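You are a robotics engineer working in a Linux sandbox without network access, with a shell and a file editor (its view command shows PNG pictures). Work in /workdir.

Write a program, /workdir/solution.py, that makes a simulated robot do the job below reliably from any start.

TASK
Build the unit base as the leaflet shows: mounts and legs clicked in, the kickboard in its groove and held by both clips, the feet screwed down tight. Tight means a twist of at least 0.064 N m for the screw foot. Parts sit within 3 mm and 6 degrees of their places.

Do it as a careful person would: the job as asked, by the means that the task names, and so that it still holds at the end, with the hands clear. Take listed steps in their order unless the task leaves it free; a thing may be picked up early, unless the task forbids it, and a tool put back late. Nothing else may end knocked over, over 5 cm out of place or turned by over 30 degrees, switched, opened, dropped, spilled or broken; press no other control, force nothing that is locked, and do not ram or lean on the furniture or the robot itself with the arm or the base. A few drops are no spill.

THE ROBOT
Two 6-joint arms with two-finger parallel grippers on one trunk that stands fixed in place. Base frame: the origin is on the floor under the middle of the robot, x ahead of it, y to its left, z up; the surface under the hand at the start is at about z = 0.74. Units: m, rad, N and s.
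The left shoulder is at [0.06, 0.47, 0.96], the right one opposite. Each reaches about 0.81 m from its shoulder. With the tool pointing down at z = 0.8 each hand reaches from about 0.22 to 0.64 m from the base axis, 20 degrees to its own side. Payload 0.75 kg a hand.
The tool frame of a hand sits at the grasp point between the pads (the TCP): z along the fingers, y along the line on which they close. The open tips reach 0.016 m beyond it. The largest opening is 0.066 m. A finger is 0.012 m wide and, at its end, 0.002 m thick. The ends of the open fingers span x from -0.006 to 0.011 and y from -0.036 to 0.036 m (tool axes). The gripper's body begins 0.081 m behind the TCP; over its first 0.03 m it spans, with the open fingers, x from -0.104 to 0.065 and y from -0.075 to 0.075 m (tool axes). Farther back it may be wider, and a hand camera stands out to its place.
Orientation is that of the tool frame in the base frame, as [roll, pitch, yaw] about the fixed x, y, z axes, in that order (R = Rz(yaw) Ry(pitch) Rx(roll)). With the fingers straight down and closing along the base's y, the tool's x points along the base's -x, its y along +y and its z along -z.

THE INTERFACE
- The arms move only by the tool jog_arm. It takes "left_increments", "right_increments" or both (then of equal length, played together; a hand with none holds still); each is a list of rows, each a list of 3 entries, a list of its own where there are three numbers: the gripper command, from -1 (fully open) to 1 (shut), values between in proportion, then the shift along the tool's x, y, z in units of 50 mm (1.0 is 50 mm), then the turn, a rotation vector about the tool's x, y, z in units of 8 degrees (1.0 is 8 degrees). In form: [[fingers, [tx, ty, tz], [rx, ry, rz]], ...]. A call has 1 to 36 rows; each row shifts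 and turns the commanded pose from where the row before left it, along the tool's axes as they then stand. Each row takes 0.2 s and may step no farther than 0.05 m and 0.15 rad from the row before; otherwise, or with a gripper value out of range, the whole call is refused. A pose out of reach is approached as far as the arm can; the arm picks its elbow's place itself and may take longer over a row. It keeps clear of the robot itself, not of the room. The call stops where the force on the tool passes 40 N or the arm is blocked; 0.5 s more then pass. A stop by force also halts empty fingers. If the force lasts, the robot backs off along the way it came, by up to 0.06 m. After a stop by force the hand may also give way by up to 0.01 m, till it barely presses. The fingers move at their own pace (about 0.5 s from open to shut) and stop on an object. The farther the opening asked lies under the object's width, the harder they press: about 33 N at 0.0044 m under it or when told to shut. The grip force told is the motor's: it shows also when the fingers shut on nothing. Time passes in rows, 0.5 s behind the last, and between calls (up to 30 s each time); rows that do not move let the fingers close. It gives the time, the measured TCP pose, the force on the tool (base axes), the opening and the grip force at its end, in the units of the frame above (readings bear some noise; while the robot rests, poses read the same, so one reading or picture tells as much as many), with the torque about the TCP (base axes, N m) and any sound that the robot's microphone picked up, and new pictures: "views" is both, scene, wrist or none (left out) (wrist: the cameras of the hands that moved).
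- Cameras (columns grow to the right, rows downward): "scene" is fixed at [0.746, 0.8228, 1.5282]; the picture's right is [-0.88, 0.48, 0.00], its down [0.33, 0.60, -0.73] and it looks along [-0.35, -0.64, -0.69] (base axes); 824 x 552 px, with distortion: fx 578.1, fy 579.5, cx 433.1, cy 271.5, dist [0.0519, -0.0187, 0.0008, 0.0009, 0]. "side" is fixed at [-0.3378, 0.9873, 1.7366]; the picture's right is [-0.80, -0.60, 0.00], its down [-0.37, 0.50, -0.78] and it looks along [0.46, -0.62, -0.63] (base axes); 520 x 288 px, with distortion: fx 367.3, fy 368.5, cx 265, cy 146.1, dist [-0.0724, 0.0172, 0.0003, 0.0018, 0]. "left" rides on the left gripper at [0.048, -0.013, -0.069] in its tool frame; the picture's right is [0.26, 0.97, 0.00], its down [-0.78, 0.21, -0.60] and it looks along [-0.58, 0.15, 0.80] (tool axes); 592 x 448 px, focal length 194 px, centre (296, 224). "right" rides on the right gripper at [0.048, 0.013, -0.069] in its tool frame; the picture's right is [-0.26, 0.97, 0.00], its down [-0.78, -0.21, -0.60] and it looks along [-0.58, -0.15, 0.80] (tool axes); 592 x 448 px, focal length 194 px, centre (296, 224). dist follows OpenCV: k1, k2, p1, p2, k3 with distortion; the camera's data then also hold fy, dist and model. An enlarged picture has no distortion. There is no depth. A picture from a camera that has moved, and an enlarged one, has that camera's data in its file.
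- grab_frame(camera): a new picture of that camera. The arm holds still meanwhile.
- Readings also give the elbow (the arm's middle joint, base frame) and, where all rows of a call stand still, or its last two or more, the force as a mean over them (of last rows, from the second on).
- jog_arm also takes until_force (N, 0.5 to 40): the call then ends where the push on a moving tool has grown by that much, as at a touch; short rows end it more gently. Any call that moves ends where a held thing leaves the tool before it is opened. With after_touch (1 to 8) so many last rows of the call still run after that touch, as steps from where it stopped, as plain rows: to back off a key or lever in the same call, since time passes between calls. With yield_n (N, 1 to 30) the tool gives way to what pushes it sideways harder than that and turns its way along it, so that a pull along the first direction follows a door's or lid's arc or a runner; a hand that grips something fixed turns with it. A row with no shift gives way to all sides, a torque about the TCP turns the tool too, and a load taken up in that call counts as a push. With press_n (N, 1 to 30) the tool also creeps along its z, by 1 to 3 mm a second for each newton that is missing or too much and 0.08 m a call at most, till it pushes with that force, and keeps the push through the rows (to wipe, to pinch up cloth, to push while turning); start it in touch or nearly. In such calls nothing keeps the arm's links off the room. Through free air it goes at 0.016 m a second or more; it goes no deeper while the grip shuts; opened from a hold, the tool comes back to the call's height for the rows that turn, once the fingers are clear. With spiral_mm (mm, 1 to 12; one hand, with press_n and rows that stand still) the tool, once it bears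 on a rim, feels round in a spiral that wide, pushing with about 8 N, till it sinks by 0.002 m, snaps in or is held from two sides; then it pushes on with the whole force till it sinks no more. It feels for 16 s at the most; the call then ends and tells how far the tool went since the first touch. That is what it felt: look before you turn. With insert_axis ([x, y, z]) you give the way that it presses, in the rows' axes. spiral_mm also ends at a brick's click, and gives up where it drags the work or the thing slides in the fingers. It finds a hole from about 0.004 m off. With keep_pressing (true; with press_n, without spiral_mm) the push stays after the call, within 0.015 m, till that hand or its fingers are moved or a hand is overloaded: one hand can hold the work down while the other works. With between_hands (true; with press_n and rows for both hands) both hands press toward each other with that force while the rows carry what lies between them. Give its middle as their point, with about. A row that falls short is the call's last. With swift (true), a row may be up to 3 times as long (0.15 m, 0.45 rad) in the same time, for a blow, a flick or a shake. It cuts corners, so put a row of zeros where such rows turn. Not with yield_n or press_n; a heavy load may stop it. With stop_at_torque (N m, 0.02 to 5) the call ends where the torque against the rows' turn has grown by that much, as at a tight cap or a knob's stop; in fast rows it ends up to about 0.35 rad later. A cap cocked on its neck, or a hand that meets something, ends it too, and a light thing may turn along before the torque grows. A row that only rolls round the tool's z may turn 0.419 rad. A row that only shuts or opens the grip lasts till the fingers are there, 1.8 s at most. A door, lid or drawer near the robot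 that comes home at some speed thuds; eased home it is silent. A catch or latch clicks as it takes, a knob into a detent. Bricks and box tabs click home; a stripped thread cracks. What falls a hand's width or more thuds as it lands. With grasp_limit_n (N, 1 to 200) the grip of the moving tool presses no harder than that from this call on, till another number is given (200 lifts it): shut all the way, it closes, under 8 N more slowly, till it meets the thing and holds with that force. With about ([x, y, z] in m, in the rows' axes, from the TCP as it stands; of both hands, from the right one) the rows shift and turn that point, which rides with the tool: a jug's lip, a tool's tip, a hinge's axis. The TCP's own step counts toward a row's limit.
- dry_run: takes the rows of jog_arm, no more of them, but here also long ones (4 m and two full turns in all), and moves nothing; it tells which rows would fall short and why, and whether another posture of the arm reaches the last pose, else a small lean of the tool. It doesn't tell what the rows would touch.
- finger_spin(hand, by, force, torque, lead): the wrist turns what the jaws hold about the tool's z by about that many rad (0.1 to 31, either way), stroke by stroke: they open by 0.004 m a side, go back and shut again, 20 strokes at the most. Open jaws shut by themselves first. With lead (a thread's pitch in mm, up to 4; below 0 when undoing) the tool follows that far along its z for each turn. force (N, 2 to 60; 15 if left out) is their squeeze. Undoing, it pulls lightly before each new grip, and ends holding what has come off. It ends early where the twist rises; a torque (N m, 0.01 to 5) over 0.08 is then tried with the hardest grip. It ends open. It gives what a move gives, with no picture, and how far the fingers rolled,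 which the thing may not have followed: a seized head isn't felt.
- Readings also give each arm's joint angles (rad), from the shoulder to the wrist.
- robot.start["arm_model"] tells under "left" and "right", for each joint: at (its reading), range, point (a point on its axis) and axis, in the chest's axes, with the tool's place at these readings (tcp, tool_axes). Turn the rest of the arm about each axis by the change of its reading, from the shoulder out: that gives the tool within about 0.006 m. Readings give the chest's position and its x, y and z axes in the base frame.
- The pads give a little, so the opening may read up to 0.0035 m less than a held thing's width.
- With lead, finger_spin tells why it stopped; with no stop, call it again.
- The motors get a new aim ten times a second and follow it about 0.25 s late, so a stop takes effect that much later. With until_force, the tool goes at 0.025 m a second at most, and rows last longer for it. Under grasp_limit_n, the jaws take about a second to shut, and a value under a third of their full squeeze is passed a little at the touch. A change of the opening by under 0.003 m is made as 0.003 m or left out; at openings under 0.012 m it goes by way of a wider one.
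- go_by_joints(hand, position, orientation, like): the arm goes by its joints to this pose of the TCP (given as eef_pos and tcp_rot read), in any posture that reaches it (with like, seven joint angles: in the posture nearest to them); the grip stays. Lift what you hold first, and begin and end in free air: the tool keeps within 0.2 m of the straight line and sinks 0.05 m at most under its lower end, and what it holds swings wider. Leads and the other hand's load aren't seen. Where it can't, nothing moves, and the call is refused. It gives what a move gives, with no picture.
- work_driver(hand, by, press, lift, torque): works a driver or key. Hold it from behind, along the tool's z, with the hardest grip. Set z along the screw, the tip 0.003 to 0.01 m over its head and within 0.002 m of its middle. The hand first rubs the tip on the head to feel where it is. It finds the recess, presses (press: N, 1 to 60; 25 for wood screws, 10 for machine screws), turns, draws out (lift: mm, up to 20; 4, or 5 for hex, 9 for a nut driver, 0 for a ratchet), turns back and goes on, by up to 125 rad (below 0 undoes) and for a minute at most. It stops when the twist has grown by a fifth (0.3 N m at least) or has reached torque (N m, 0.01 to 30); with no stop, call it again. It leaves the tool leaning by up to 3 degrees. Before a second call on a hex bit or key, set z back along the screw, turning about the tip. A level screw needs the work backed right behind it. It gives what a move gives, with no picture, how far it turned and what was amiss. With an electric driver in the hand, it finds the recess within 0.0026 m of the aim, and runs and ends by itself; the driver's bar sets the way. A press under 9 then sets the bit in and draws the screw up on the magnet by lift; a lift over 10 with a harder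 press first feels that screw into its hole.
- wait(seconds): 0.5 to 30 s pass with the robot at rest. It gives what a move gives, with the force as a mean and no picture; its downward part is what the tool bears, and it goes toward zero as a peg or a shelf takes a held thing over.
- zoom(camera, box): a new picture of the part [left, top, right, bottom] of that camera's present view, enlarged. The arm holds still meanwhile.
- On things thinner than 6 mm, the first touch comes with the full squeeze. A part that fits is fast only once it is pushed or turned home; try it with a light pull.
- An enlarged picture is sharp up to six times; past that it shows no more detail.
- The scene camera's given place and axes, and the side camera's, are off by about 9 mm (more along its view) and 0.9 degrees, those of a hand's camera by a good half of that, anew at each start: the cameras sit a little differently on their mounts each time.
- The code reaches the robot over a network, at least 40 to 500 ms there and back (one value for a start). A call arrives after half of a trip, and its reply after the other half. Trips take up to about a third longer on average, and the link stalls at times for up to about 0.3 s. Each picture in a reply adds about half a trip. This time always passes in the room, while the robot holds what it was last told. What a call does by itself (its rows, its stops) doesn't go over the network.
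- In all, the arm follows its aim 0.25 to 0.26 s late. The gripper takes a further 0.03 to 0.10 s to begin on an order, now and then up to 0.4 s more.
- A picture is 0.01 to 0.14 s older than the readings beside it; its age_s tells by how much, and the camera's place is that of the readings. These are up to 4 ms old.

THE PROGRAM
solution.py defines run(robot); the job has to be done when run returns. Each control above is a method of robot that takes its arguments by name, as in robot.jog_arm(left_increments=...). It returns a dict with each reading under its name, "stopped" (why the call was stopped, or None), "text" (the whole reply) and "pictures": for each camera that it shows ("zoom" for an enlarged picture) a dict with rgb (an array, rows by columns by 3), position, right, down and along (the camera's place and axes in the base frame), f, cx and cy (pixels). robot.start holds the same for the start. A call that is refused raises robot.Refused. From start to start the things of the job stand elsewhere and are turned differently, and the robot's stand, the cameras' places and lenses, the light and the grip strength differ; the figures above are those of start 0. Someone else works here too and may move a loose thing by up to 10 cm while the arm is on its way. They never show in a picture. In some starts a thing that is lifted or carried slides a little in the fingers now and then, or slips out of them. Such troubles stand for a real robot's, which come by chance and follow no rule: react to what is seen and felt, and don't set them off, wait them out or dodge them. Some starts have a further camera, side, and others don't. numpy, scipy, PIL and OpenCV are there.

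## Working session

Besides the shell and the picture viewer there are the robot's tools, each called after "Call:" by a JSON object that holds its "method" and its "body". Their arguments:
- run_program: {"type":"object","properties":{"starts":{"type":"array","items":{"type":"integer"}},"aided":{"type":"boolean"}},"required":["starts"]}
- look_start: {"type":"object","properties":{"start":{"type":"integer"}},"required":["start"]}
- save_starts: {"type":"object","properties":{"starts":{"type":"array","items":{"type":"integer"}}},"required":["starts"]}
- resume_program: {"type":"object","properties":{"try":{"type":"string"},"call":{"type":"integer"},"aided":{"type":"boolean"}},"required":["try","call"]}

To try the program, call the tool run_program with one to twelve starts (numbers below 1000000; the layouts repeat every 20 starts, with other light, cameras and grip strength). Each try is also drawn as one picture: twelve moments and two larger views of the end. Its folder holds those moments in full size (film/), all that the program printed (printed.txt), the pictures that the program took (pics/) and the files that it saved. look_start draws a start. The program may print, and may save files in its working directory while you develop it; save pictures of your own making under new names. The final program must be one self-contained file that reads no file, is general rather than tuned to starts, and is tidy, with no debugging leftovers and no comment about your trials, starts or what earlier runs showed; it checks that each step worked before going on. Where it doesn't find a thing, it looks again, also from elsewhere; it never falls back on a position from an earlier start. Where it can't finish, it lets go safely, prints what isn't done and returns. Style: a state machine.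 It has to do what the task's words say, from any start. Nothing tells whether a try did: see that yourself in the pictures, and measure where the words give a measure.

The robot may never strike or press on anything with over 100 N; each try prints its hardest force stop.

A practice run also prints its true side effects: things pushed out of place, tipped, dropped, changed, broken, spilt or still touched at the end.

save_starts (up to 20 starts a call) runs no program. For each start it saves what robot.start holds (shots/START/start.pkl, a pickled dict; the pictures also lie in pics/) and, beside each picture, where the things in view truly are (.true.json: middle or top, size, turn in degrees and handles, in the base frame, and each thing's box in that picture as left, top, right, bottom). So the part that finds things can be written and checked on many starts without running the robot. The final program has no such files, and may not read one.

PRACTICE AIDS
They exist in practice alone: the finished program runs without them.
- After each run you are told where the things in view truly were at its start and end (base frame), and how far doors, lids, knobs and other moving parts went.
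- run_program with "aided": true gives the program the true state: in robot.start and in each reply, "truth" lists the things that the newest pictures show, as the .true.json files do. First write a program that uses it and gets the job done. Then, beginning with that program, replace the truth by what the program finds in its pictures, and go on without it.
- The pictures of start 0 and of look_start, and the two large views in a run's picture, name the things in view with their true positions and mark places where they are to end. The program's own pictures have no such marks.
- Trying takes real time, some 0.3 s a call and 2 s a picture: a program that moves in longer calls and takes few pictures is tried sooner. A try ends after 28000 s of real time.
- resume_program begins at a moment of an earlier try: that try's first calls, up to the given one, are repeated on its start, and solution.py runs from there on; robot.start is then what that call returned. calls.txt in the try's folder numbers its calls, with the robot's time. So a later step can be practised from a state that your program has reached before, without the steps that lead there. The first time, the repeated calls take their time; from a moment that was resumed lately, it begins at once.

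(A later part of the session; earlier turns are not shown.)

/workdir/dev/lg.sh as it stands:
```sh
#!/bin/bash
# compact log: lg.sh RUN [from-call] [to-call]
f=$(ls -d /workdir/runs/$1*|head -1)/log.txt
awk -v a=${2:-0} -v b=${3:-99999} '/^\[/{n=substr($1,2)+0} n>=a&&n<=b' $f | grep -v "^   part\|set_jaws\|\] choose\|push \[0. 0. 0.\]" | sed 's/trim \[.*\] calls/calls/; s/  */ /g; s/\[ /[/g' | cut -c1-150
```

View /workdir/v/a.png

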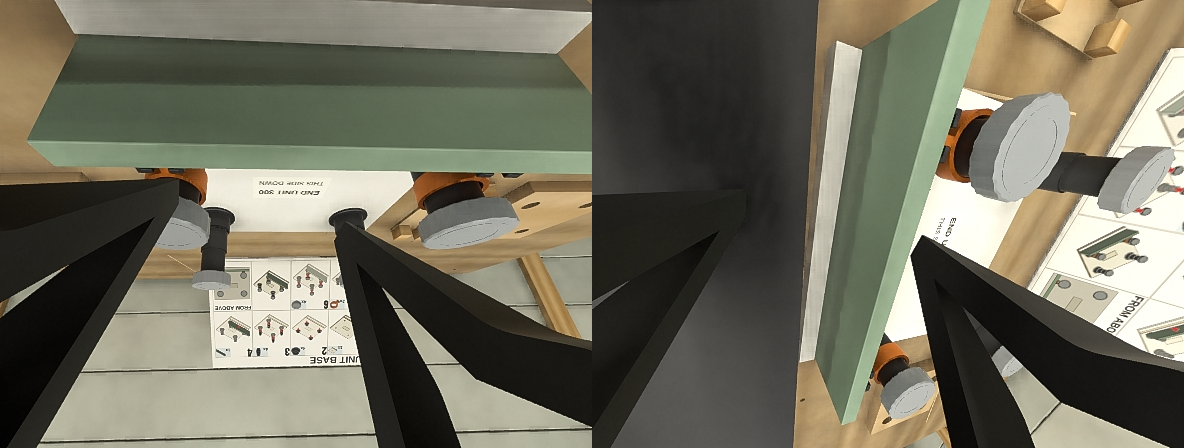

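```bash
cd /workdir; python3 - <<'EOF'
import cv2,numpy as np
im=cv2.imread('runs/041_start301/pics/1543_zoom.png');print(im.shape)
a=im[10:70,45:105];b=im[28:88,528:588]
o=np.hstack([cv2.resize((255*(x/255)**.7).astype(np.uint8),None,fx=9,fy=9,interpolation=cv2.INTER_CUBIC) for x in(a,b)]);cv2.imwrite('v/a.png',o)
EOF
for d in runs/037* runs/039* runs/040*; do echo -n "$(basename $d) "; grep "fit.*_check_kickboard" $d/log.txt | tail -1 | sed 's/  */ /g' | cut -d' ' -f4-; done
```

```text
(448, 592, 3)
037_start147 309 0.97 d [ 0.8 0.7 -1.4] [0.2 0. 0.1]
037_start149 224 0.97 d [ 0. 1.1 -0.7] [ 0. -0. 0.1]
037_start151 188 0.97 d [ 0.1 0.4 -0.9] [0.1 0.1 0.2]
037_start156 252 0.99 d [-0.8 0.2 -0.6] [0.1 0. 0. ]
037_start164 225 1.00 d [ 0.4 1. -0.6] [0.1 0.1 0.2]
037_start175 301 0.98 d [ 0.5 0.5 -0.5] [ 0.2 -0. -0.1]
039_start202 191 0.98 d [ 0.2 0.2 -0.5] [0.1 0.2 0. ]
039_start210 039_start213 208 0.98 d [-0.5 0.7 -0. ] [ 0.2 -0.1 -0.1]
039_start214 242 0.98 d [ 0.8 0.9 -0.6] [ 0. 0.2 -0.1]
039_start218 303 0.99 d [-0.8 0.6 -0.3] [0.1 0. 0. ]
039_start219 206 0.98 d [-0.5 0.7 -0.9] [0.1 0. 0.1]
040_start220 215 0.98 d [ 0.8 0.7 -0.9] [ 0.1 -0. 0.1]
040_start223 220 0.99 d [-0.5 0.4 -1.2] [0.3 0.1 0.2]
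040_start225 204 0.98 d [ 0.3 0.9 -1.1] [ 0.1 -0. -0.1]
040_start228 183 0.97 d [ 0.5 1. -1.1] [ 0.5 0. -0. ]
040_start230 403 0.97 d [ 0.5 -0.3 -0.1] [-0.1 0.1 0. ]
040_start231 225 0.99 d [ 0.8 1.1 -0.5] [0.4 0.2 0.1]
```

View /workdir/v/a.png

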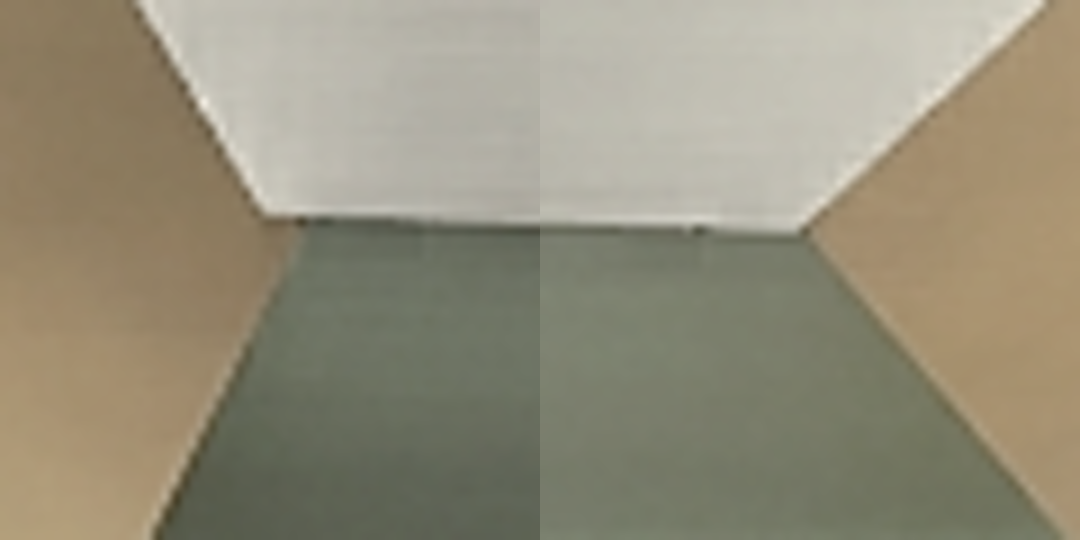

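View /workdir/runs/041_start307/film.png

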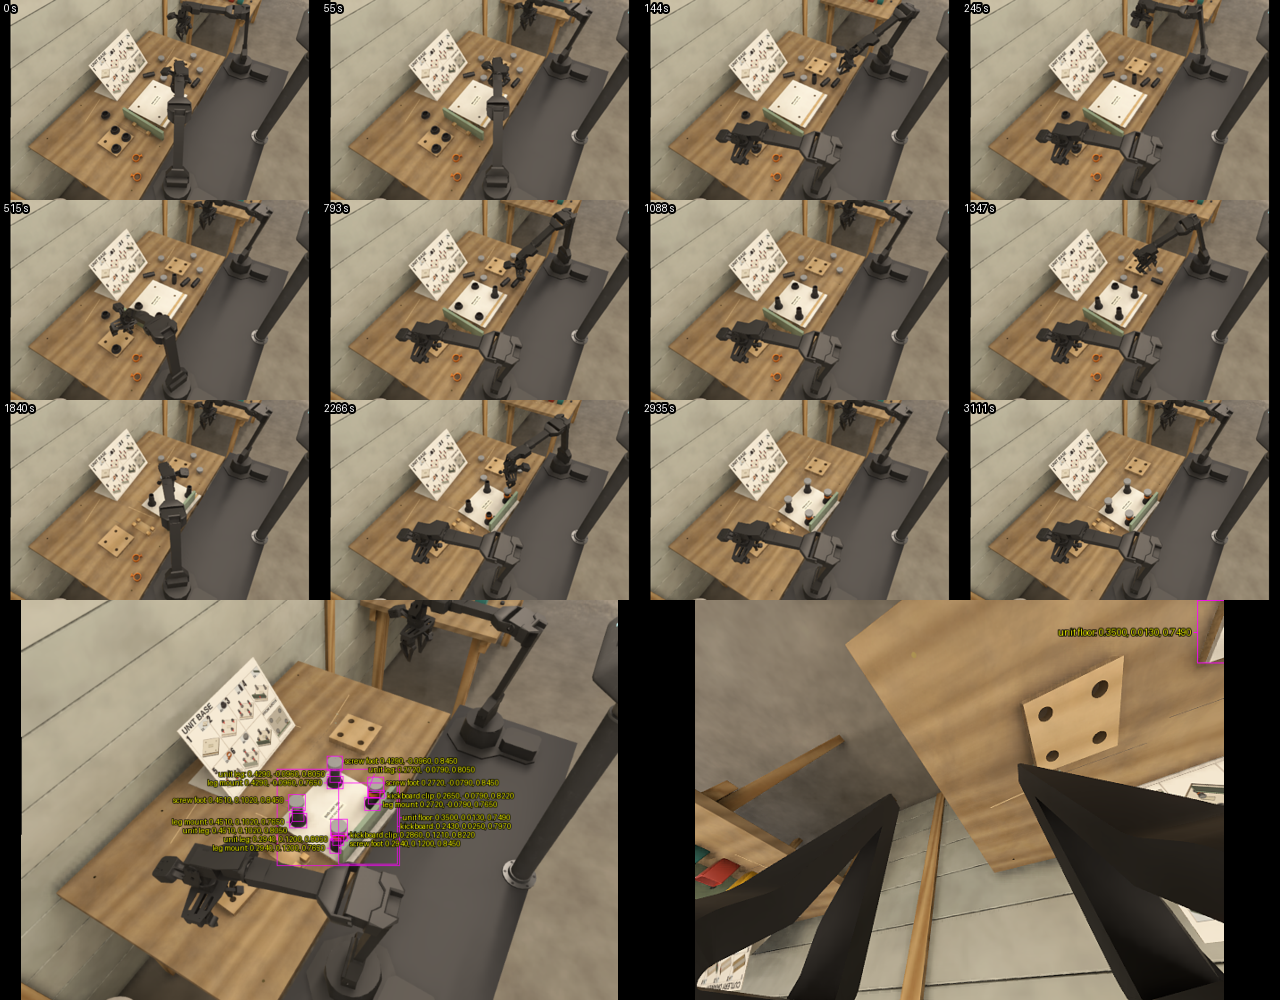

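```bash
cd /workdir; cmp solution.py runs/041_start307/solution.py && echo same; cat runs/041_start307/printed.txt
```

```text
same
carry: the leg has left the jaws
check: the floor board is not where it was
check: the kickboard is not in its seat
The unit base is built.
```

Call:
{"method": "run_program", "body": {"starts": [306,313,316,319]}}

```text
start 306: the program ran to its end; ended at 2846 s after 1645 calls; force stops 0; side effects: none; picture: runs/042_start306/film.png
truly, at the start (base frame, m): unit floor middle [0.4, 0.016, 0.749], turned -91.0 degrees; kickboard middle [0.413, 0.223, 0.789], turned 177.0 degrees; kickboard clip middle [0.301, 0.475, 0.748], turned -61.0 degrees; kickboard clip middle [0.294, 0.34, 0.748], turned 1.0 degrees; leg mount middle [0.392, 0.413, 0.764], turned -89.0 degrees; unit leg middle [0.212, -0.17, 0.782], turned -98.0 degrees; screw foot middle [0.238, -0.337, 0.758], turned -152.0 degrees; leg mount middle [0.392, 0.327, 0.764], turned -89.0 degrees; unit leg middle [0.345, -0.199, 0.758], turned 11.0 degrees; screw foot middle [0.383, -0.53, 0.758], turned -52.0 degrees; leg mount middle [0.482, 0.548, 0.757], turned -60.0 degrees; unit leg middle [0.488, -0.211, 0.758], turned 167.0 degrees; screw foot middle [0.46, -0.312, 0.762], turned -91.0 degrees; leg mount middle [0.59, 0.314, 0.757], turned 62.0 degrees; unit leg middle [0.586, -0.145, 0.758], turned -96.0 degrees; screw foot middle [0.628, -0.409, 0.758], turned 35.0 degrees
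truly, at the end (base frame, m): unit floor middle [0.364, 0.011, 0.749], turned -91.0 degrees; kickboard middle [0.256, 0.013, 0.797], turned -91.0 degrees; kickboard clip middle [0.29, 0.112, 0.822], turned -92.0 degrees; kickboard clip middle [0.288, -0.088, 0.822], turned -92.0 degrees; leg mount middle [0.453, -0.09, 0.765], turned -158.0 degrees; unit leg middle [0.295, -0.088, 0.805], turned -50.0 degrees; screw foot middle [0.455, 0.11, 0.845], turned 112.0 degrees; leg mount middle [0.297, 0.112, 0.765], turned -103.0 degrees; unit leg middle [0.455, 0.11, 0.805], turned -79.0 degrees; screw foot middle [0.453, -0.09, 0.845], turned 8.0 degrees; leg mount middle [0.295, -0.088, 0.765], turned -119.0 degrees; unit leg middle [0.297, 0.112, 0.805], turned -179.0 degrees; screw foot middle [0.295, -0.088, 0.845], turned -52.0 degrees; leg mount middle [0.455, 0.11, 0.765], turned 36.0 degrees; unit leg middle [0.453, -0.09, 0.805], turned -19.0 degrees; screw foot middle [0.297, 0.112, 0.845], turned 51.0 degrees
check: the kickboard is not in its seat
The unit base is built.

start 313: the program ran to its end; ended at 8812 s after 4433 calls; force stops 0; side effects: none; picture: runs/042_start313/film.png
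truly, at the start (base frame, m): unit floor middle [0.432, 0.016, 0.749], turned 177.0 degrees; kickboard middle [0.467, 0.211, 0.789], turned 175.0 degrees; kickboard clip middle [0.267, 0.327, 0.748], turned -68.0 degrees; kickboard clip middle [0.307, 0.405, 0.748], turned -71.0 degrees; leg mount middle [0.483, 0.399, 0.764], turned -88.0 degrees; unit leg middle [0.265, -0.217, 0.782], turned -116.0 degrees; screw foot middle [0.665, -0.393, 0.758], turned 11.0 degrees; leg mount middle [0.485, 0.313, 0.764], turned -88.0 degrees; unit leg middle [0.381, -0.221, 0.758], turned -5.0 degrees; screw foot middle [0.291, -0.414, 0.758], turned -141.0 degrees; leg mount middle [0.444, 0.509, 0.757], turned -3.0 degrees; unit leg middle [0.492, -0.224, 0.758], turned -129.0 degrees; screw foot middle [0.619, -0.307, 0.758], turned -59.0 degrees; leg mount middle [0.571, 0.315, 0.764], turned -88.0 degrees; unit leg middle [0.552, -0.228, 0.782], turned -84.0 degrees; screw foot middle [0.272, -0.327, 0.758], turned 137.0 degrees
truly, at the end (base frame, m): unit floor middle [0.345, 0.001, 0.749], turned -178.0 degrees; kickboard middle [0.344, 0.109, 0.797], turned -178.0 degrees; kickboard clip middle [0.443, 0.079, 0.822], turned 179.0 degrees; kickboard clip middle [0.243, 0.073, 0.822], turned 178.0 degrees; leg mount middle [0.247, -0.091, 0.765], turned -149.0 degrees; unit leg middle [0.447, -0.086, 0.805], turned -93.0 degrees; screw foot middle [0.443, 0.072, 0.845], turned 74.0 degrees; leg mount middle [0.443, 0.072, 0.765], turned -80.0 degrees; unit leg middle [0.243, 0.067, 0.805], turned -38.0 degrees; screw foot middle [0.243, 0.067, 0.845], turned -112.0 degrees; leg mount middle [0.447, -0.086, 0.765], turned -79.0 degrees; unit leg middle [0.443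, 0.072, 0.805], turned -45.0 degrees; screw foot middle [0.447, -0.086, 0.845], turned -20.0 degrees; leg mount middle [0.243, 0.067, 0.765], turned -124.0 degrees; unit leg middle [0.247, -0.091, 0.805], turned -51.0 degrees; screw foot middle [0.247, -0.091, 0.845], turned 144.0 degrees
tighten: the foot is not seen on its leg
check: the foot is not in its seat
search_seats: the floor board is not where it was
insert: right arm: does not come to its aim
set_down: right arm: does not come to its aim
search_seats: the floor board is not where it was
carry: the seat of the foot is not where it was
insert: right arm: does not come to its aim
search_seats: the floor board is not where it was
carry: the seat of the foot is not where it was
search_seats: a foot is not to be seen
check: the foot is not in its seat
search_seats: a foot is not to be seen
check: the floor board is not where it was
check: the foot is not in its seat
search_seats: a foot is not to be seen
search_seats: a foot is not to be seen
search_seats: the floor board is not where it was
search_seats: the floor board is not where it was
search_seats: a foot is not to be seen
search_seats: the floor board is not where it was
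search_seats: a foot is not to be seen
search_seats: a foot is not to be seen
search_seats: a foot is not to be seen
search_seats: the floor board is not where it was
search_seats: a foot is not to be seen
search_seats: a foot is not to be seen
search_seats: the floor board is not where it was
search_seats: a foot is not to be seen
search_seats: a foot is not to be seen
Not done: foot

start 316: the program ran to its end; ended at 2639 s after 1521 calls; force stops 0; side effects: none; picture: runs/042_start316/film.png
truly, at the start (base frame, m): unit floor middle [0.433, 0.024, 0.749], turned -90.0 degrees; kickboard middle [0.477, 0.23, 0.789], turned -179.0 degrees; kickboard clip middle [0.372, 0.455, 0.748], turned -93.0 degrees; kickboard clip middle [0.371, 0.35, 0.748], turned -167.0 degrees; leg mount middle [0.454, 0.41, 0.764], turned -89.0 degrees; unit leg middle [0.335, -0.322, 0.758], turned 64.0 degrees; screw foot middle [0.647, -0.139, 0.758], turned -94.0 degrees; leg mount middle [0.456, 0.324, 0.764], turned -89.0 degrees; unit leg middle [0.361, -0.208, 0.782], turned -86.0 degrees; screw foot middle [0.267, -0.413, 0.758], turned -96.0 degrees; leg mount middle [0.516, 0.519, 0.757], turned 86.0 degrees; unit leg middle [0.419, -0.236, 0.782], turned -62.0 degrees; screw foot middle [0.696, -0.231, 0.758], turned -106.0 degrees; leg mount middle [0.729, 0.334, 0.757], turned -160.0 degrees; unit leg middle [0.526, -0.187, 0.758], turned 31.0 degrees; screw foot middle [0.615, -0.311, 0.758], turned -171.0 degrees
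truly, at the end (base frame, m): unit floor middle [0.373, -0.004, 0.749], turned -91.0 degrees; kickboard middle [0.266, -0.001, 0.797], turned -91.0 degrees; kickboard clip middle [0.296, -0.102, 0.822], turned -93.0 degrees; kickboard clip middle [0.3, 0.097, 0.822], turned -93.0 degrees; leg mount middle [0.307, 0.097, 0.765], turned -118.0 degrees; unit leg middle [0.307, 0.097, 0.805], turned -111.0 degrees; screw foot middle [0.307, 0.097, 0.845], turned -54.0 degrees; leg mount middle [0.465, 0.094, 0.765], turned -112.0 degrees; unit leg middle [0.461, -0.106, 0.805], turned -94.0 degrees; screw foot middle [0.303, -0.103, 0.845], turned -121.0 degrees; leg mount middle [0.303, -0.103, 0.765], turned 113.0 degrees; unit leg middle [0.303, -0.103, 0.805], turned -37.0 degrees; screw foot middle [0.465, 0.094, 0.845], turned -110.0 degrees; leg mount middle [0.461, -0.106, 0.765], turned -168.0 degrees; unit leg middle [0.465, 0.094, 0.805], turned -80.0 degrees; screw foot middle [0.461, -0.106, 0.845], turned -152.0 degrees
examine: the mount is not where it was
The unit base is built.

start 319: the program ran to its end; ended at 2813 s after 1496 calls; force stops 0; side effects: none; picture: runs/042_start319/film.png
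truly, at the start (base frame, m): unit floor middle [0.477, 0.108, 0.749], turned -96.0 degrees; kickboard middle [0.42, 0.319, 0.789], turned 179.0 degrees; kickboard clip middle [0.404, 0.607, 0.748], turned 147.0 degrees; kickboard clip middle [0.28, 0.439, 0.748], turned -86.0 degrees; leg mount middle [0.623, 0.602, 0.757], turned 87.0 degrees; unit leg middle [0.311, -0.126, 0.758], turned -73.0 degrees; screw foot middle [0.502, -0.421, 0.758], turned -160.0 degrees; leg mount middle [0.458, 0.418, 0.764], turned -98.0 degrees; unit leg middle [0.38, -0.129, 0.782], turned -114.0 degrees; screw foot middle [0.562, -0.329, 0.758], turned -84.0 degrees; leg mount middle [0.555, 0.492, 0.764], turned -98.0 degrees; unit leg middle [0.454, -0.139, 0.782], turned -93.0 degrees; screw foot middle [0.502, -0.218, 0.762], turned -89.0 degrees; leg mount middle [0.543, 0.407, 0.764], turned -98.0 degrees; unit leg middle [0.605, -0.177, 0.758], turned 6.0 degrees; screw foot middle [0.317, -0.217, 0.758], turned 81.0 degrees
truly, at the end (base frame, m): unit floor middle [0.348, 0.03, 0.749], turned -94.0 degrees; kickboard middle [0.24, 0.04, 0.797], turned -94.0 degrees; kickboard clip middle [0.281, 0.136, 0.822], turned -98.0 degrees; kickboard clip middle [0.265, -0.064, 0.822], turned -96.0 degrees; leg mount middle [0.445, 0.123, 0.765], turned 34.0 degrees; unit leg middle [0.445, 0.123, 0.805], turned -150.0 degrees; screw foot middle [0.43, -0.077, 0.845], turned -139.0 degrees; leg mount middle [0.43, -0.077, 0.765], turned -87.0 degrees; unit leg middle [0.43, -0.077, 0.805], turned -141.0 degrees; screw foot middle [0.445, 0.123, 0.845], turned -2.0 degrees; leg mount middle [0.288, 0.135, 0.765], turned -137.0 degrees; unit leg middle [0.273, -0.065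, 0.805], turned -70.0 degrees; screw foot middle [0.288, 0.135, 0.845], turned -93.0 degrees; leg mount middle [0.273, -0.065, 0.765], turned -150.0 degrees; unit leg middle [0.288, 0.135, 0.805], turned -60.0 degrees; screw foot middle [0.273, -0.065, 0.845], turned 95.0 degrees
make_room: there is no way to take a mount to its seat
pick: the leg is not under the hand
The unit base is built.
```

```bash
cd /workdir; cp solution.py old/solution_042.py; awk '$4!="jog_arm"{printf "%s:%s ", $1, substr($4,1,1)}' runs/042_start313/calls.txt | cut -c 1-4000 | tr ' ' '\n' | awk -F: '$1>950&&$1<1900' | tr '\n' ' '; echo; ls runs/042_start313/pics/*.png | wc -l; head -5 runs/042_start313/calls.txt
```

```text
958:z 959:g 965:g 966:z 983:z 1000:z 1014:z 1053:z 1059:z 1064:z 1070:z 1081:z 1082:g 1083:z 1099:z 1100:g 1106:g 1107:z 1120:z 1133:z 1150:z 1186:z 1194:g 1197:g 1200:g 1204:g 1207:g 1210:z 1211:g 1214:z 1219:z 1220:g 1223:z 1228:z 1231:z 1232:g 1235:z 1239:z 1244:z 1250:z 1251:g 1258:g 1262:g 1265:g 1268:g 1271:g 1274:g 1278:g 1281:g 1284:g 1287:g 1290:g 1294:g 1297:g 1300:g 1303:g 1306:g 1309:g 1312:g 1315:g 1318:g 1321:g 1325:g 1328:g 1331:g 1334:g 1337:g 1340:g 1343:g 1346:g 1349:g 1352:g 1355:z 1356:g 1359:z 1362:z 1363:g 1366:z 1369:z 1372:z 1373:g 1376:z 1381:z 1384:z 1388:z 1389:g 1392:z 1393:g 1396:z 1399:z 1400:g 1403:z 1406:z 1409:z 1410:g 1413:z 1418:z 1421:z 1424:z 1425:g 1428:z 1429:g 1432:z 1435:z 1436:g 1439:z 1442:z 1445:z 1446:g 1449:z 1452:z 1455:z 1458:z 1459:g 1466:g 1471:z 1476:z 1482:z 1495:z 1496:g 1497:z 1513:z 1514:g 1520:g 1521:z 1535:z 1551:z 1564:z 1595:z 1602:z 1607:z 1613:z 1626:z 1627:g 1628:z 1637:g 1641:g 1646:z 1647:g 1656:g 1660:g 1663:g 1668:z 1669:g 1686:g 1689:g 1692:g 1695:g 1698:g 1701:g 1704:g 1707:g 1710:g 1713:g 1716:g 1719:g 1722:g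 1725:g 1728:g 1732:g 1735:g 1738:g 1741:g 1744:g 1747:g 1750:g 1753:g 1756:g 1759:g 1763:z 1764:g 1767:z 1770:z 1771:g 1774:z 1777:z 1780:z 1781:g 1784:z 1787:z 1790:z 1795:z 1796:g 1799:z 1800:g 1803:z 1806:z 1807:g 1810:z 1815:z 1818:z 1819:g 1822:z 1825:z 1828:z 1833:z 1834:g 1841:g 1846:z 1851:z 1857:z 1867:z 1868:g 1869:z 1874:g 1877:g 1881:z 1882:g 1883:z 1892:g 1896:g 1899:g 
1176
1 0.8 s go_by_joints
2 6.7 s jog_arm
3 8.2 s jog_arm
4 9.8 s jog_arm
5 11.5 s jog_arm
```

View /workdir/runs/042_start313/film.png

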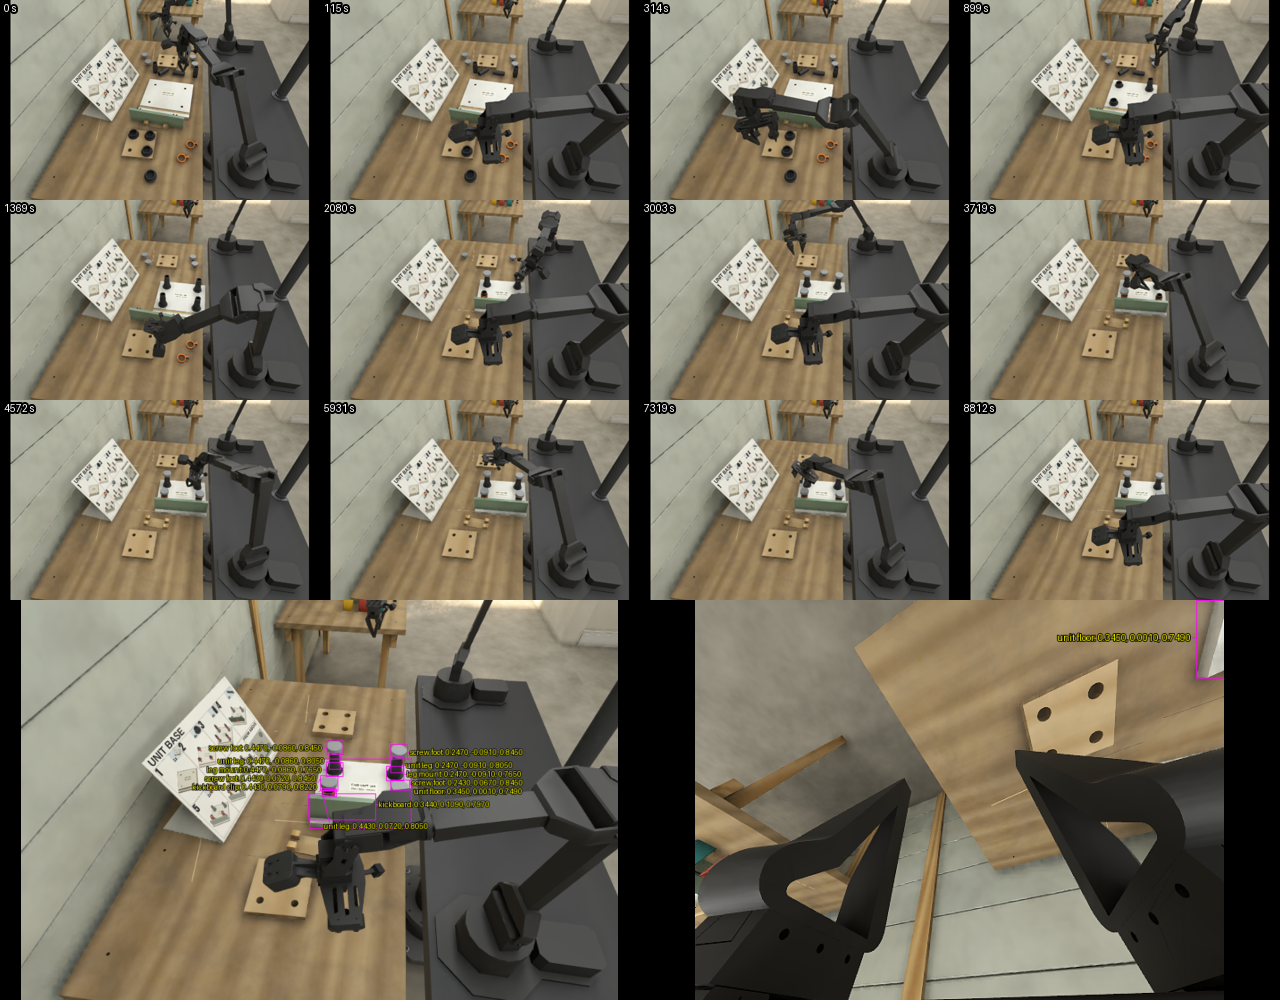

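```bash
cd /workdir; cat > dev/cp.py <<'EOF'
import sys,glob,os,cv2,numpy as np
def pics(run):
    d=glob.glob(f'/workdir/runs/{run}*')[0]
    calls=[int(l.split()[0]) for l in open(d+'/calls.txt') if l.split()[3] in('zoom','grab_frame')]
    fs=sorted((f for f in glob.glob(d+'/pics/*.png') if not os.path.basename(f).startswith('000')),key=lambda f:int(os.path.basename(f).split('_')[0]))
    assert len(fs)==len(calls),(len(fs),len(calls));return dict(zip(calls,fs))
if __name__=='__main__':
    P=pics(sys.argv[1]);ims=[]
    for c in sys.argv[2:]:
        im=cv2.resize(cv2.imread(P[int(c)]),(444,336),interpolation=cv2.INTER_AREA);cv2.putText(im,c,(5,20),0,.7,(0,0,255),2);ims.append(im)
    while len(ims)%3: ims.append(0*ims[0])
    cv2.imwrite('v/a.png',np.vstack([np.hstack(ims[i:i+3]) for i in range(0,len(ims),3)]))
EOF
python3 dev/cp.py 042_start313 1099 1107 1120 1133 1150 1186 1210 1214 1219 1223 1228 1231
```

```text
(no output)
```

View /workdir/v/a.png

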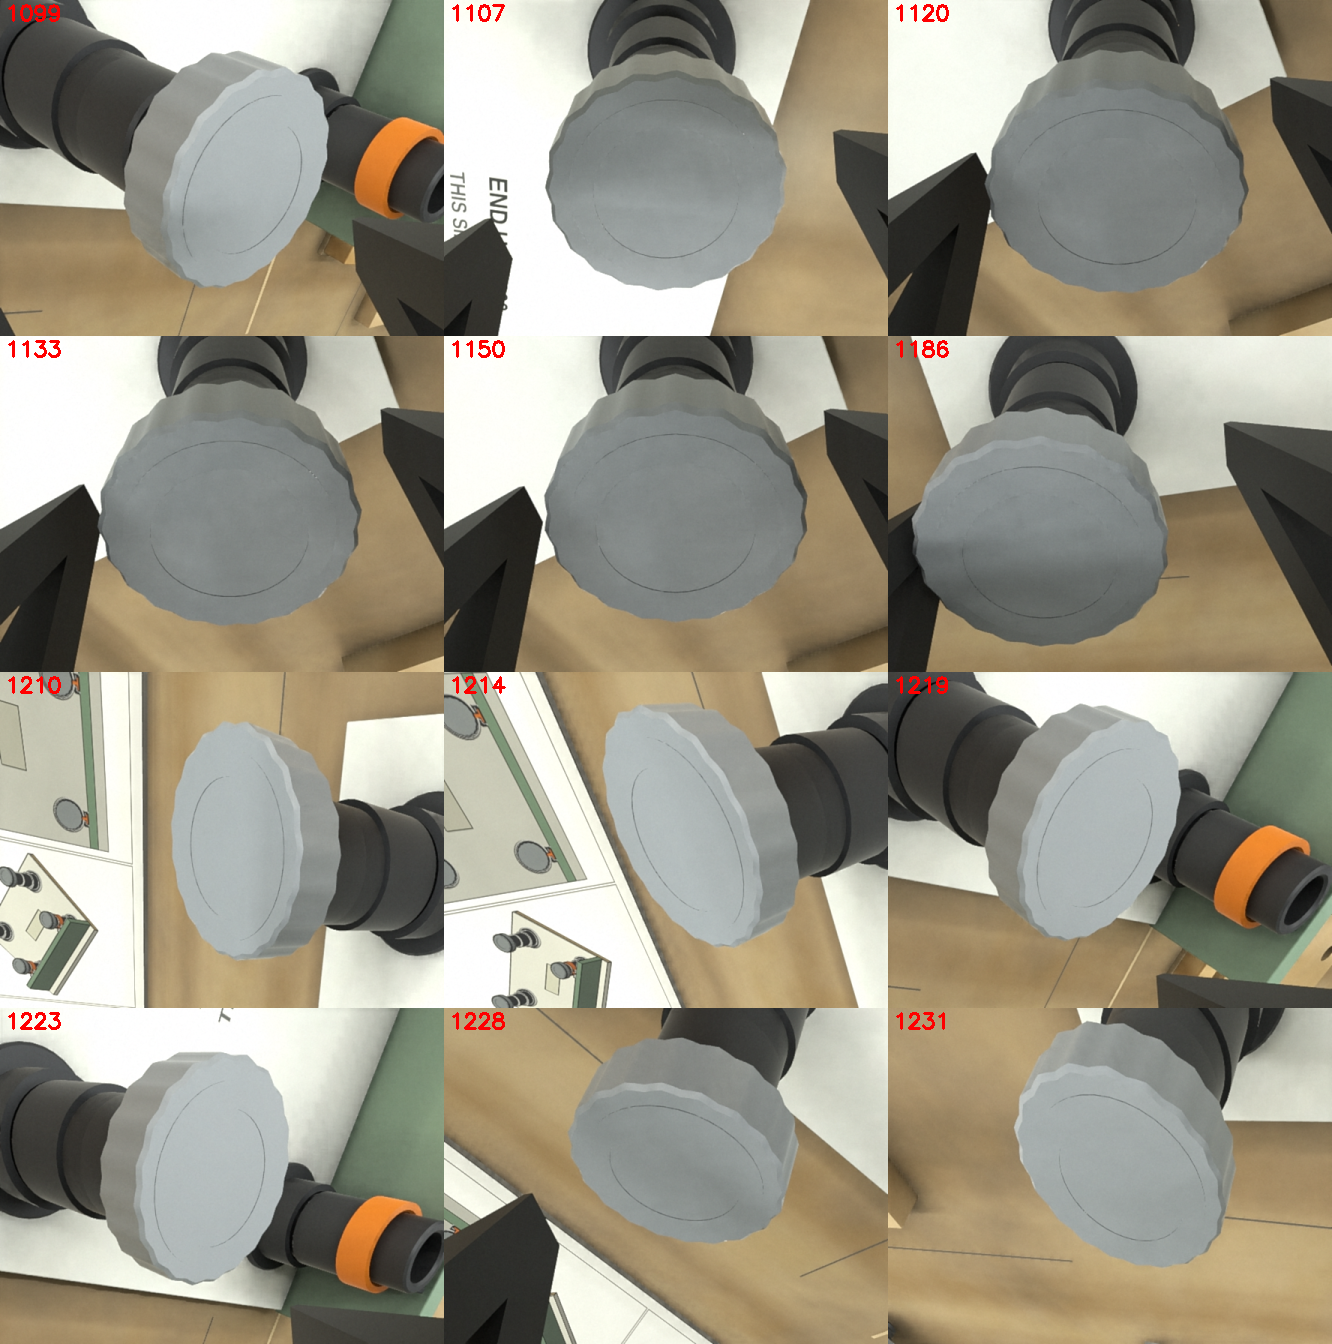

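```bash
cd /workdir; for r in 042_start306 041_start307; do awk '$4!="jog_arm"&&$4!="go_by_joints"&&$1>700&&$1<1180{printf "%s:%s ", $1, substr($4,1,1)}' runs/$r/calls.txt; echo; echo; done
```

```text
708:z 713:z 719:z 733:z 734:g 749:z 753:z 759:z 773:z 774:g 775:z 788:z 789:g 790:z 807:z 808:g 815:z 834:g 837:z 840:z 845:z 857:z 858:g 859:z 883:z 886:z 893:g 897:z 900:z 904:z 917:z 918:g 919:z 944:z 947:z 952:z 957:z 963:z 973:z 974:g 975:z 992:z 993:g 998:z 1003:z 1009:z 1020:z 1021:g 1022:z 1040:z 1041:g 1044:z 1047:z 1048:g 1054:z 1059:z 1065:z 1076:z 1077:g 1078:z 1094:z 1095:g 1101:g 1102:z 1118:z 1132:z 1147:z 

701:z 707:z 718:z 719:g 731:z 736:z 742:z 753:z 754:g 766:z 771:z 777:z 791:z 792:g 793:z 815:z 816:g 822:z 842:g 847:z 862:g 865:z 868:z 873:z 885:z 886:g 887:z 912:z 915:z 918:z 921:z 924:z 927:z 930:z 933:z 937:z 945:g 948:z 951:z 954:z 957:z 960:z 963:z 968:z 971:z 974:z 981:g 984:g 987:g 991:g 994:g 997:g 1000:g 1003:g 1007:g 1010:g 1013:g 1016:g 1019:g 1023:z 1028:z 1034:z 1045:z 1046:g 1047:z 1071:z 1076:z 1081:z 1098:g 1101:g 1104:z 1107:z 1111:z 1116:z 1122:z 1132:z 1133:g 1134:z 1153:z 1154:g 1158:z 1162:z 1163:g 1167:z 1172:z 1178:z 
```

```bash
cd /workdir; python3 dev/cp.py 042_start306 857 859 883 886 893 897 900 904 917 919 944 947; cp v/a.png v/b.png; python3 dev/cp.py 041_start307 885 887 912 915 921 948 951 1023 1034
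```

```text
(no output)
```

View /workdir/v/b.png

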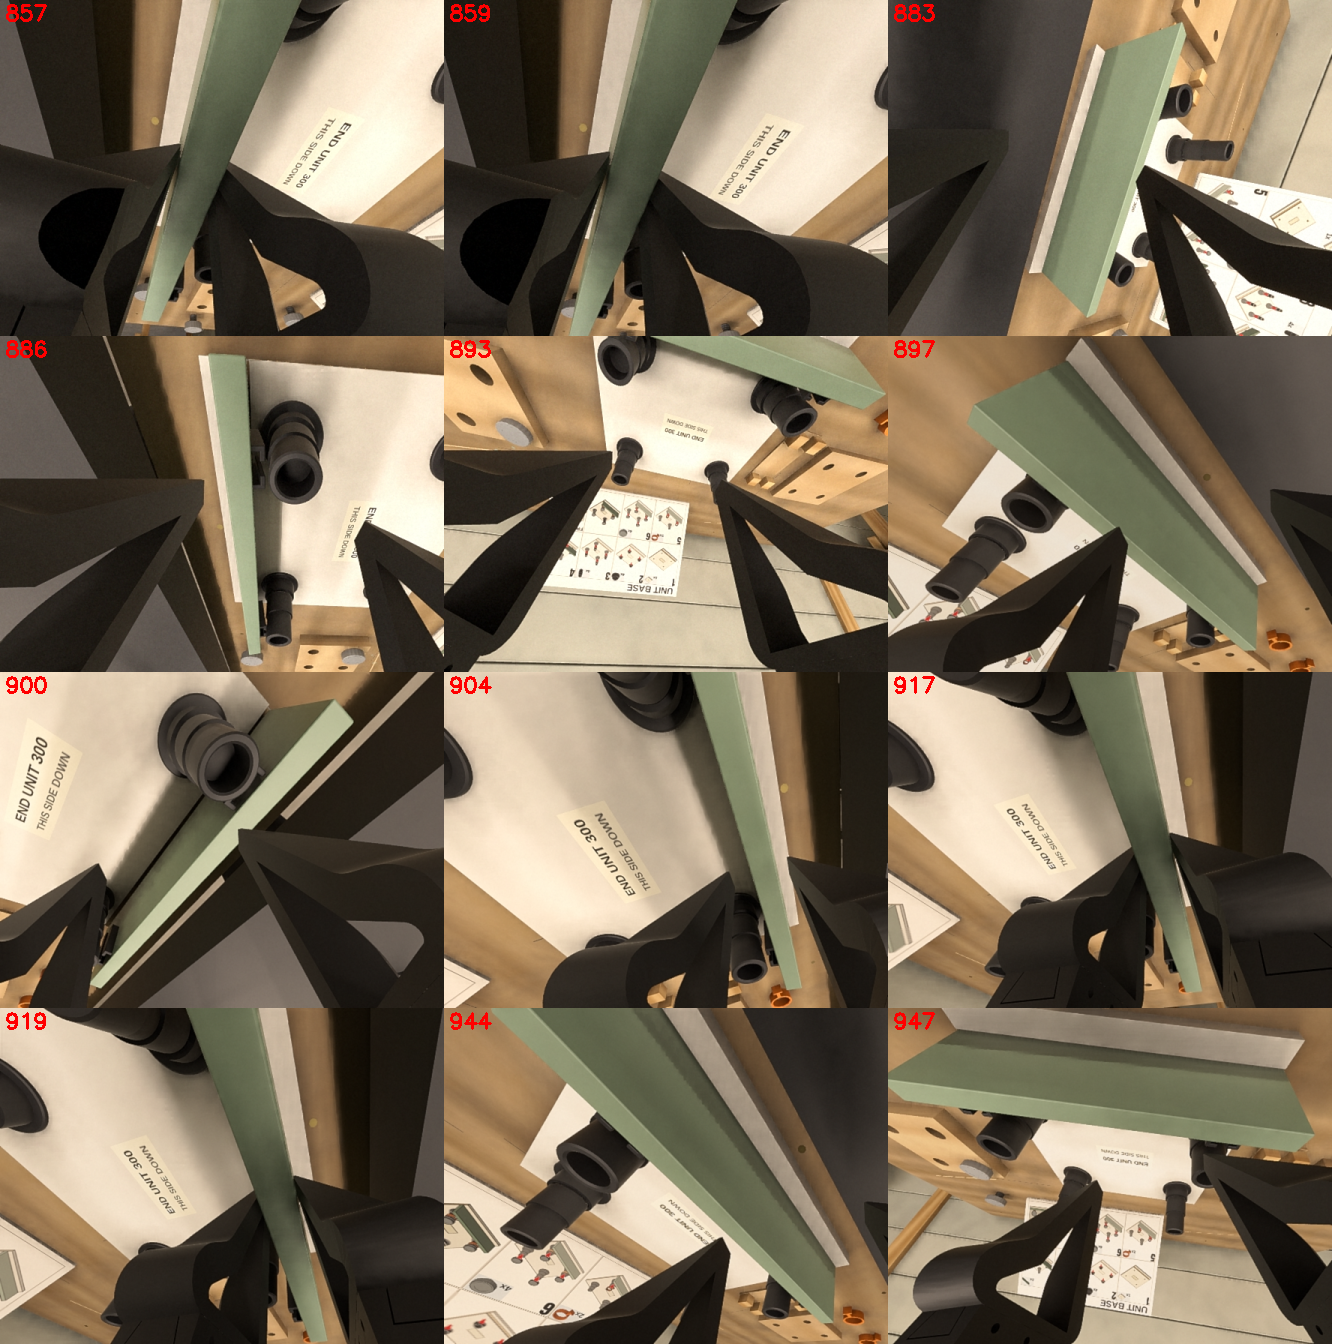

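View /workdir/v/a.png

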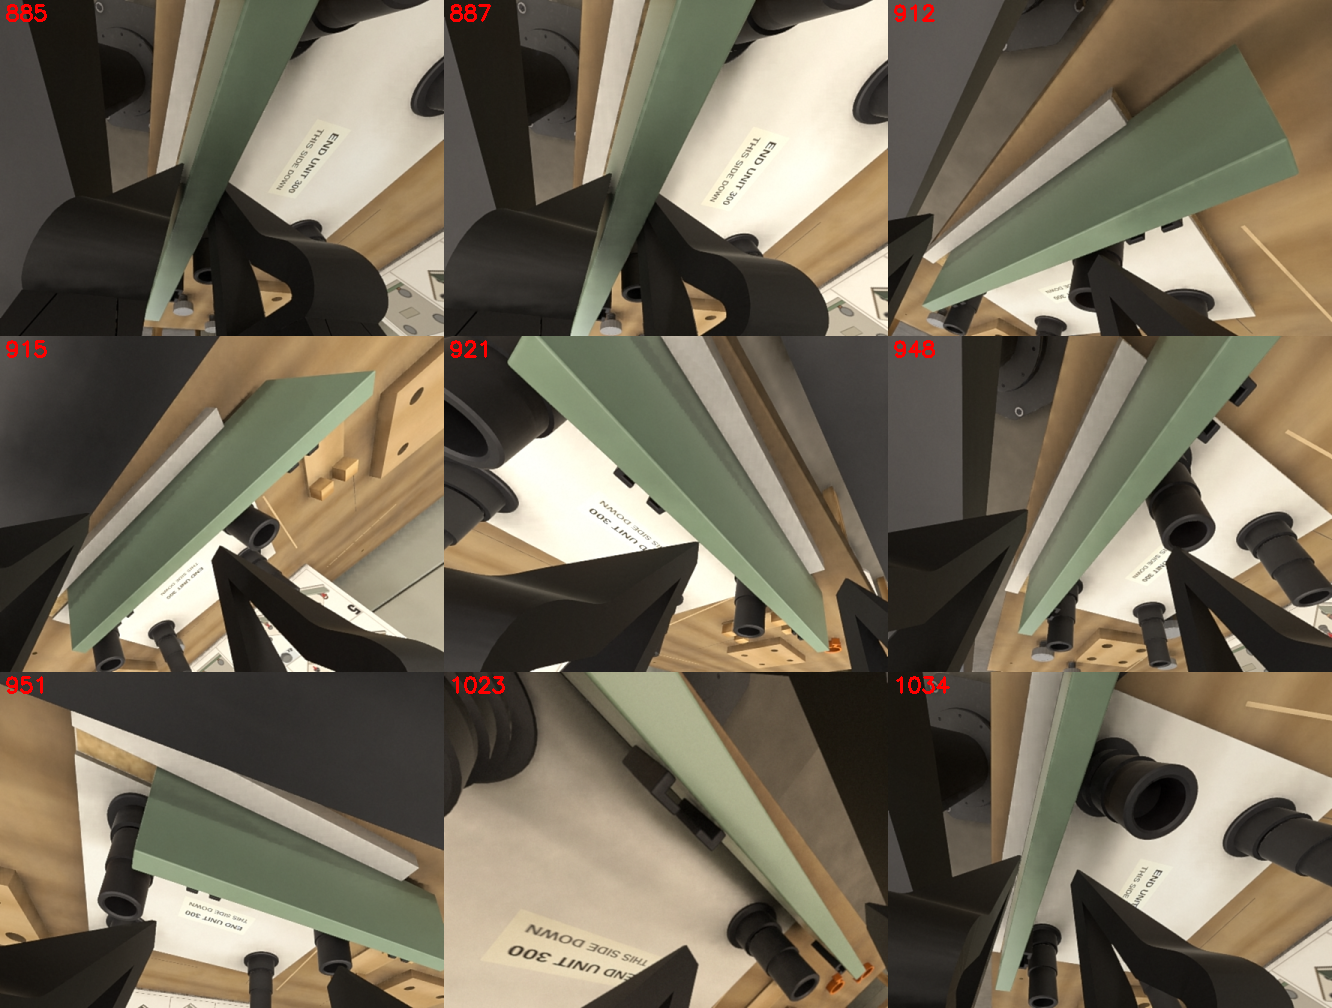

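```bash
cd /workdir; sed -n '/^\[79[0-9] .*carry/,/^\[825/p' runs/037_start147/log.txt | cut -c1-170 | sed 's/  */ /g' | tail -22; sed -n 885,912p runs/041_start307/calls.txt | awk '{printf "%s:%s ",$1,$2}'; echo; sed -n 857,883p runs/042_start306/calls.txt | awk '{printf "%s:%s ",$1,$2}'; echo; for d in runs/03[4-79]* runs/040*; do echo -n "$(basename $d|cut -c10-) "; awk '/\] true_up/{t=1} t&&/fit.*check_floor/&&!a{a=1;printf "floor %s %s %s | ",$4,$6,$7} t&&/fit.*check_kickboard/{print $4,$6,$7;f=1;exit} END{if(!f)print ""}' $d/log.txt; done | paste - - | column -t -s$'\t' | cut -c1-150
```

```text
885:1589.2 886:1589.4 887:1589.5 888:1591.7 889:1593.7 890:1595.7 891:1597.7 892:1598.9 893:1599.7 894:1600.5 895:1601.3 896:1602.3 897:1604.3 898:1609.3 899:1610.3 900:1611.1 901:1612.1 902:1612.9 903:1613.7 904:1614.5 905:1615.7 906:1616.5 907:1617.3 908:1619.5 909:1620.7 910:1623.1 911:1624.1 912:1624.2 
857:1552.6 858:1552.8 859:1553.0 860:1555.1 861:1557.1 862:1558.3 863:1559.1 864:1559.9 865:1560.8 866:1561.6 867:1562.4 868:1563.4 869:1565.4 870:1570.2 871:1571.2 872:1572.0 873:1573.0 874:1573.8 875:1574.6 876:1575.8 877:1576.8 878:1577.6 879:1579.9 880:1581.6 881:1584.1 882:1585.1 883:1585.2 bash: column: command not found
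```

```bash
cd /workdir; bash dev/lg.sh 037_start147 780 826 | tail -22; for d in runs/03[4-79]* runs/040*; do echo -n "$(basename $d|cut -c10-) "; sed 's/\[ */[/g' $d/log.txt | awk '/\] true_up/{t=1} t&&/fit.*check_floor/&&!a{a=1;printf "floor %s %s %s | ",$4,$6,$7} t&&/fit.*check_kickboard/{print $4,$6,$7;f=1;exit} END{if(!f)print ""}' ; done | paste - - | cut -c1-150
```

```text
 settle [-0.15 0.91 -0.6 ] calls 3
 reach [-0.48 0.24 -0.66] calls 1
[800 t1579 r1281 c120] carry left kickboard at [420. 217. 744.] tilt 0 lean 0/0 w 0.016 -> seat[0. -112. -5.]
 fit f0805_88_carry_kickboard 90 1.00 d [0. 2.7 -5.3] [0.7 -1.3 -0.7]
 fit f0806_89_carry_floor 44 1.00 d [0. 0. -0.4] [-0. -0. 0.]
[806 t1590 r1292 c121] slot_in 
 settle [0.78 0.3 -0.57] calls 2
 height -2.0 xy [-0. 4.2] F [-1.1 -0.1 1.2]
 height -0.7 xy [0.5 1.2] F [-4.2 8.7 -0.1]
[819 t1613 r1315 c121] true_up 
[821 t1616 r1317 c121] release 
[825 t1622 r1322 c121] check 
 fit f0832_90_check_floor 152 0.52 d [0. -1.9 -0.2] [0. 0. -0.]
 fit f0832_91_check_floor 154 0.52 d [1. -2.4 -0. ] [-0. 0. -0.]
 fit f0832_92_check_kickboard 185 0.98 d [0.6 -2.3 -0.4] [0.1 0.1 0.1]
 fit f0841_93_check_floor 69 0.36 d [0.1 -1.3 -0.3] [-0. 0. -0.2]
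 fit f0841_94_check_floor 69 0.35 d [-6.3 -2. -0.2] [-0. 0. -0.2]
 fit f0841_95_check_kickboard 340 0.92 d [0.3 -2.4 -0.1] [0.2 -0. -0.1]
 fit f0855_96_check_floor 216 0.58 d [-0.2 -2. -0.2] [-0. -0. -0.]
 fit f0855_97_check_floor 206 0.57 d [-7. -2.4 -0.1] [0. -0. -0.]
 fit f0855_98_check_kickboard 561 0.99 d [-0.2 -2.7 -0.2] [0.2 -0. -0. ]
!! check: the floor board is not where it was
121 floor 1.00 [0. -0.3 | 0.99 [-3.9 0.4	122 floor 1.00 [-0. -0.1 | 0.90 [-0.8 0.2
126 floor 1.00 [0.1 -0.1 | 0.96 [-0.3 0.4	129 floor 1.00 [0.1 -0.3 | 0.99 [-0.9 0.1
131 floor 1.00 [-0.1 0. | 0.96 [-1.2 0.	157 floor 1.00 [-0. 0.2 | 0.99 [-1.5 0.
130 floor 0.52 [-0.1 -0.2 | 0.94 [0.7 0.4	132 floor 0.55 [0.1 1.4 | 0.94 [-3. 0.
133 floor 0.98 [0.1 0.2 | 0.99 [0.5 0.2	134 floor 0.89 [-0.3 0.1 | 0.93 [0.6 0.8
138 floor 0.97 [0. 0.1 | 0.97 [-0.5 -0.	139 floor 0.93 [0.3 0.2 | 0.97 [0.4 0.1
140 floor 1.00 [0. -0.1 | 0.96 [-2.1 0.	143 floor 0.99 [0.1 -0. | 0.99 [-2.2 0.4
144 floor 0.98 [0.1 -0. | 0.97 [-0.3 0.4	145 floor 1.00 [0.2 0. | 0.98 [-1.6 0.1
148 floor 0.99 [-0.3 0.1 | 0.97 [-1.6 0.5	155 
147 floor 0.52 [0. -1.9 | 0.98 [0.6 -2.3	149 floor 0.95 [0.3 0.2 | 0.98 [-2.3 -0.5
151 floor 0.88 [-0. 0.2 | 0.98 [-2.1 -0.1	156 floor 1.00 [0.6 -0.4 | 0.99 [-0.8 -0.1
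164 floor 1.00 [-0. 0.1 | 0.98 [-1.7 0.4	175 floor 1.00 [-0.1 0. | 0.97 [0.5 0.1
202 floor 0.98 [-0. 0.1 | 0.93 [0.6 -0.	210 
213 floor 1.00 [-0.1 -0.2 | 0.87 [0.3 -0.1	214 floor 0.88 [-0.1 0.1 | 0.97 [-1.3 -0.
218 floor 0.99 [0.3 -0.1 | 0.92 [-1. 0.3	219 floor 0.95 [-0.6 1.4 | 0.97 [-1.1 -1.8
220 floor 1.00 [-0.2 -0.3 | 0.96 [-1.3 -0.	223 floor 0.92 [-0.3 0.1 | 0.97 [-1.1 -0.4
225 floor 1.00 [0.2 0. | 0.97 [-1.4 -0.2	228 floor 0.87 [0.1 2.3 | 0.98 [-1.6 -2.4
230 floor 1.00 [-0.3 0.1 | 0.99 [1.8 0.6	231 floor 1.00 [-0.4 0.1 | 0.96 [-0.5 0.5
```

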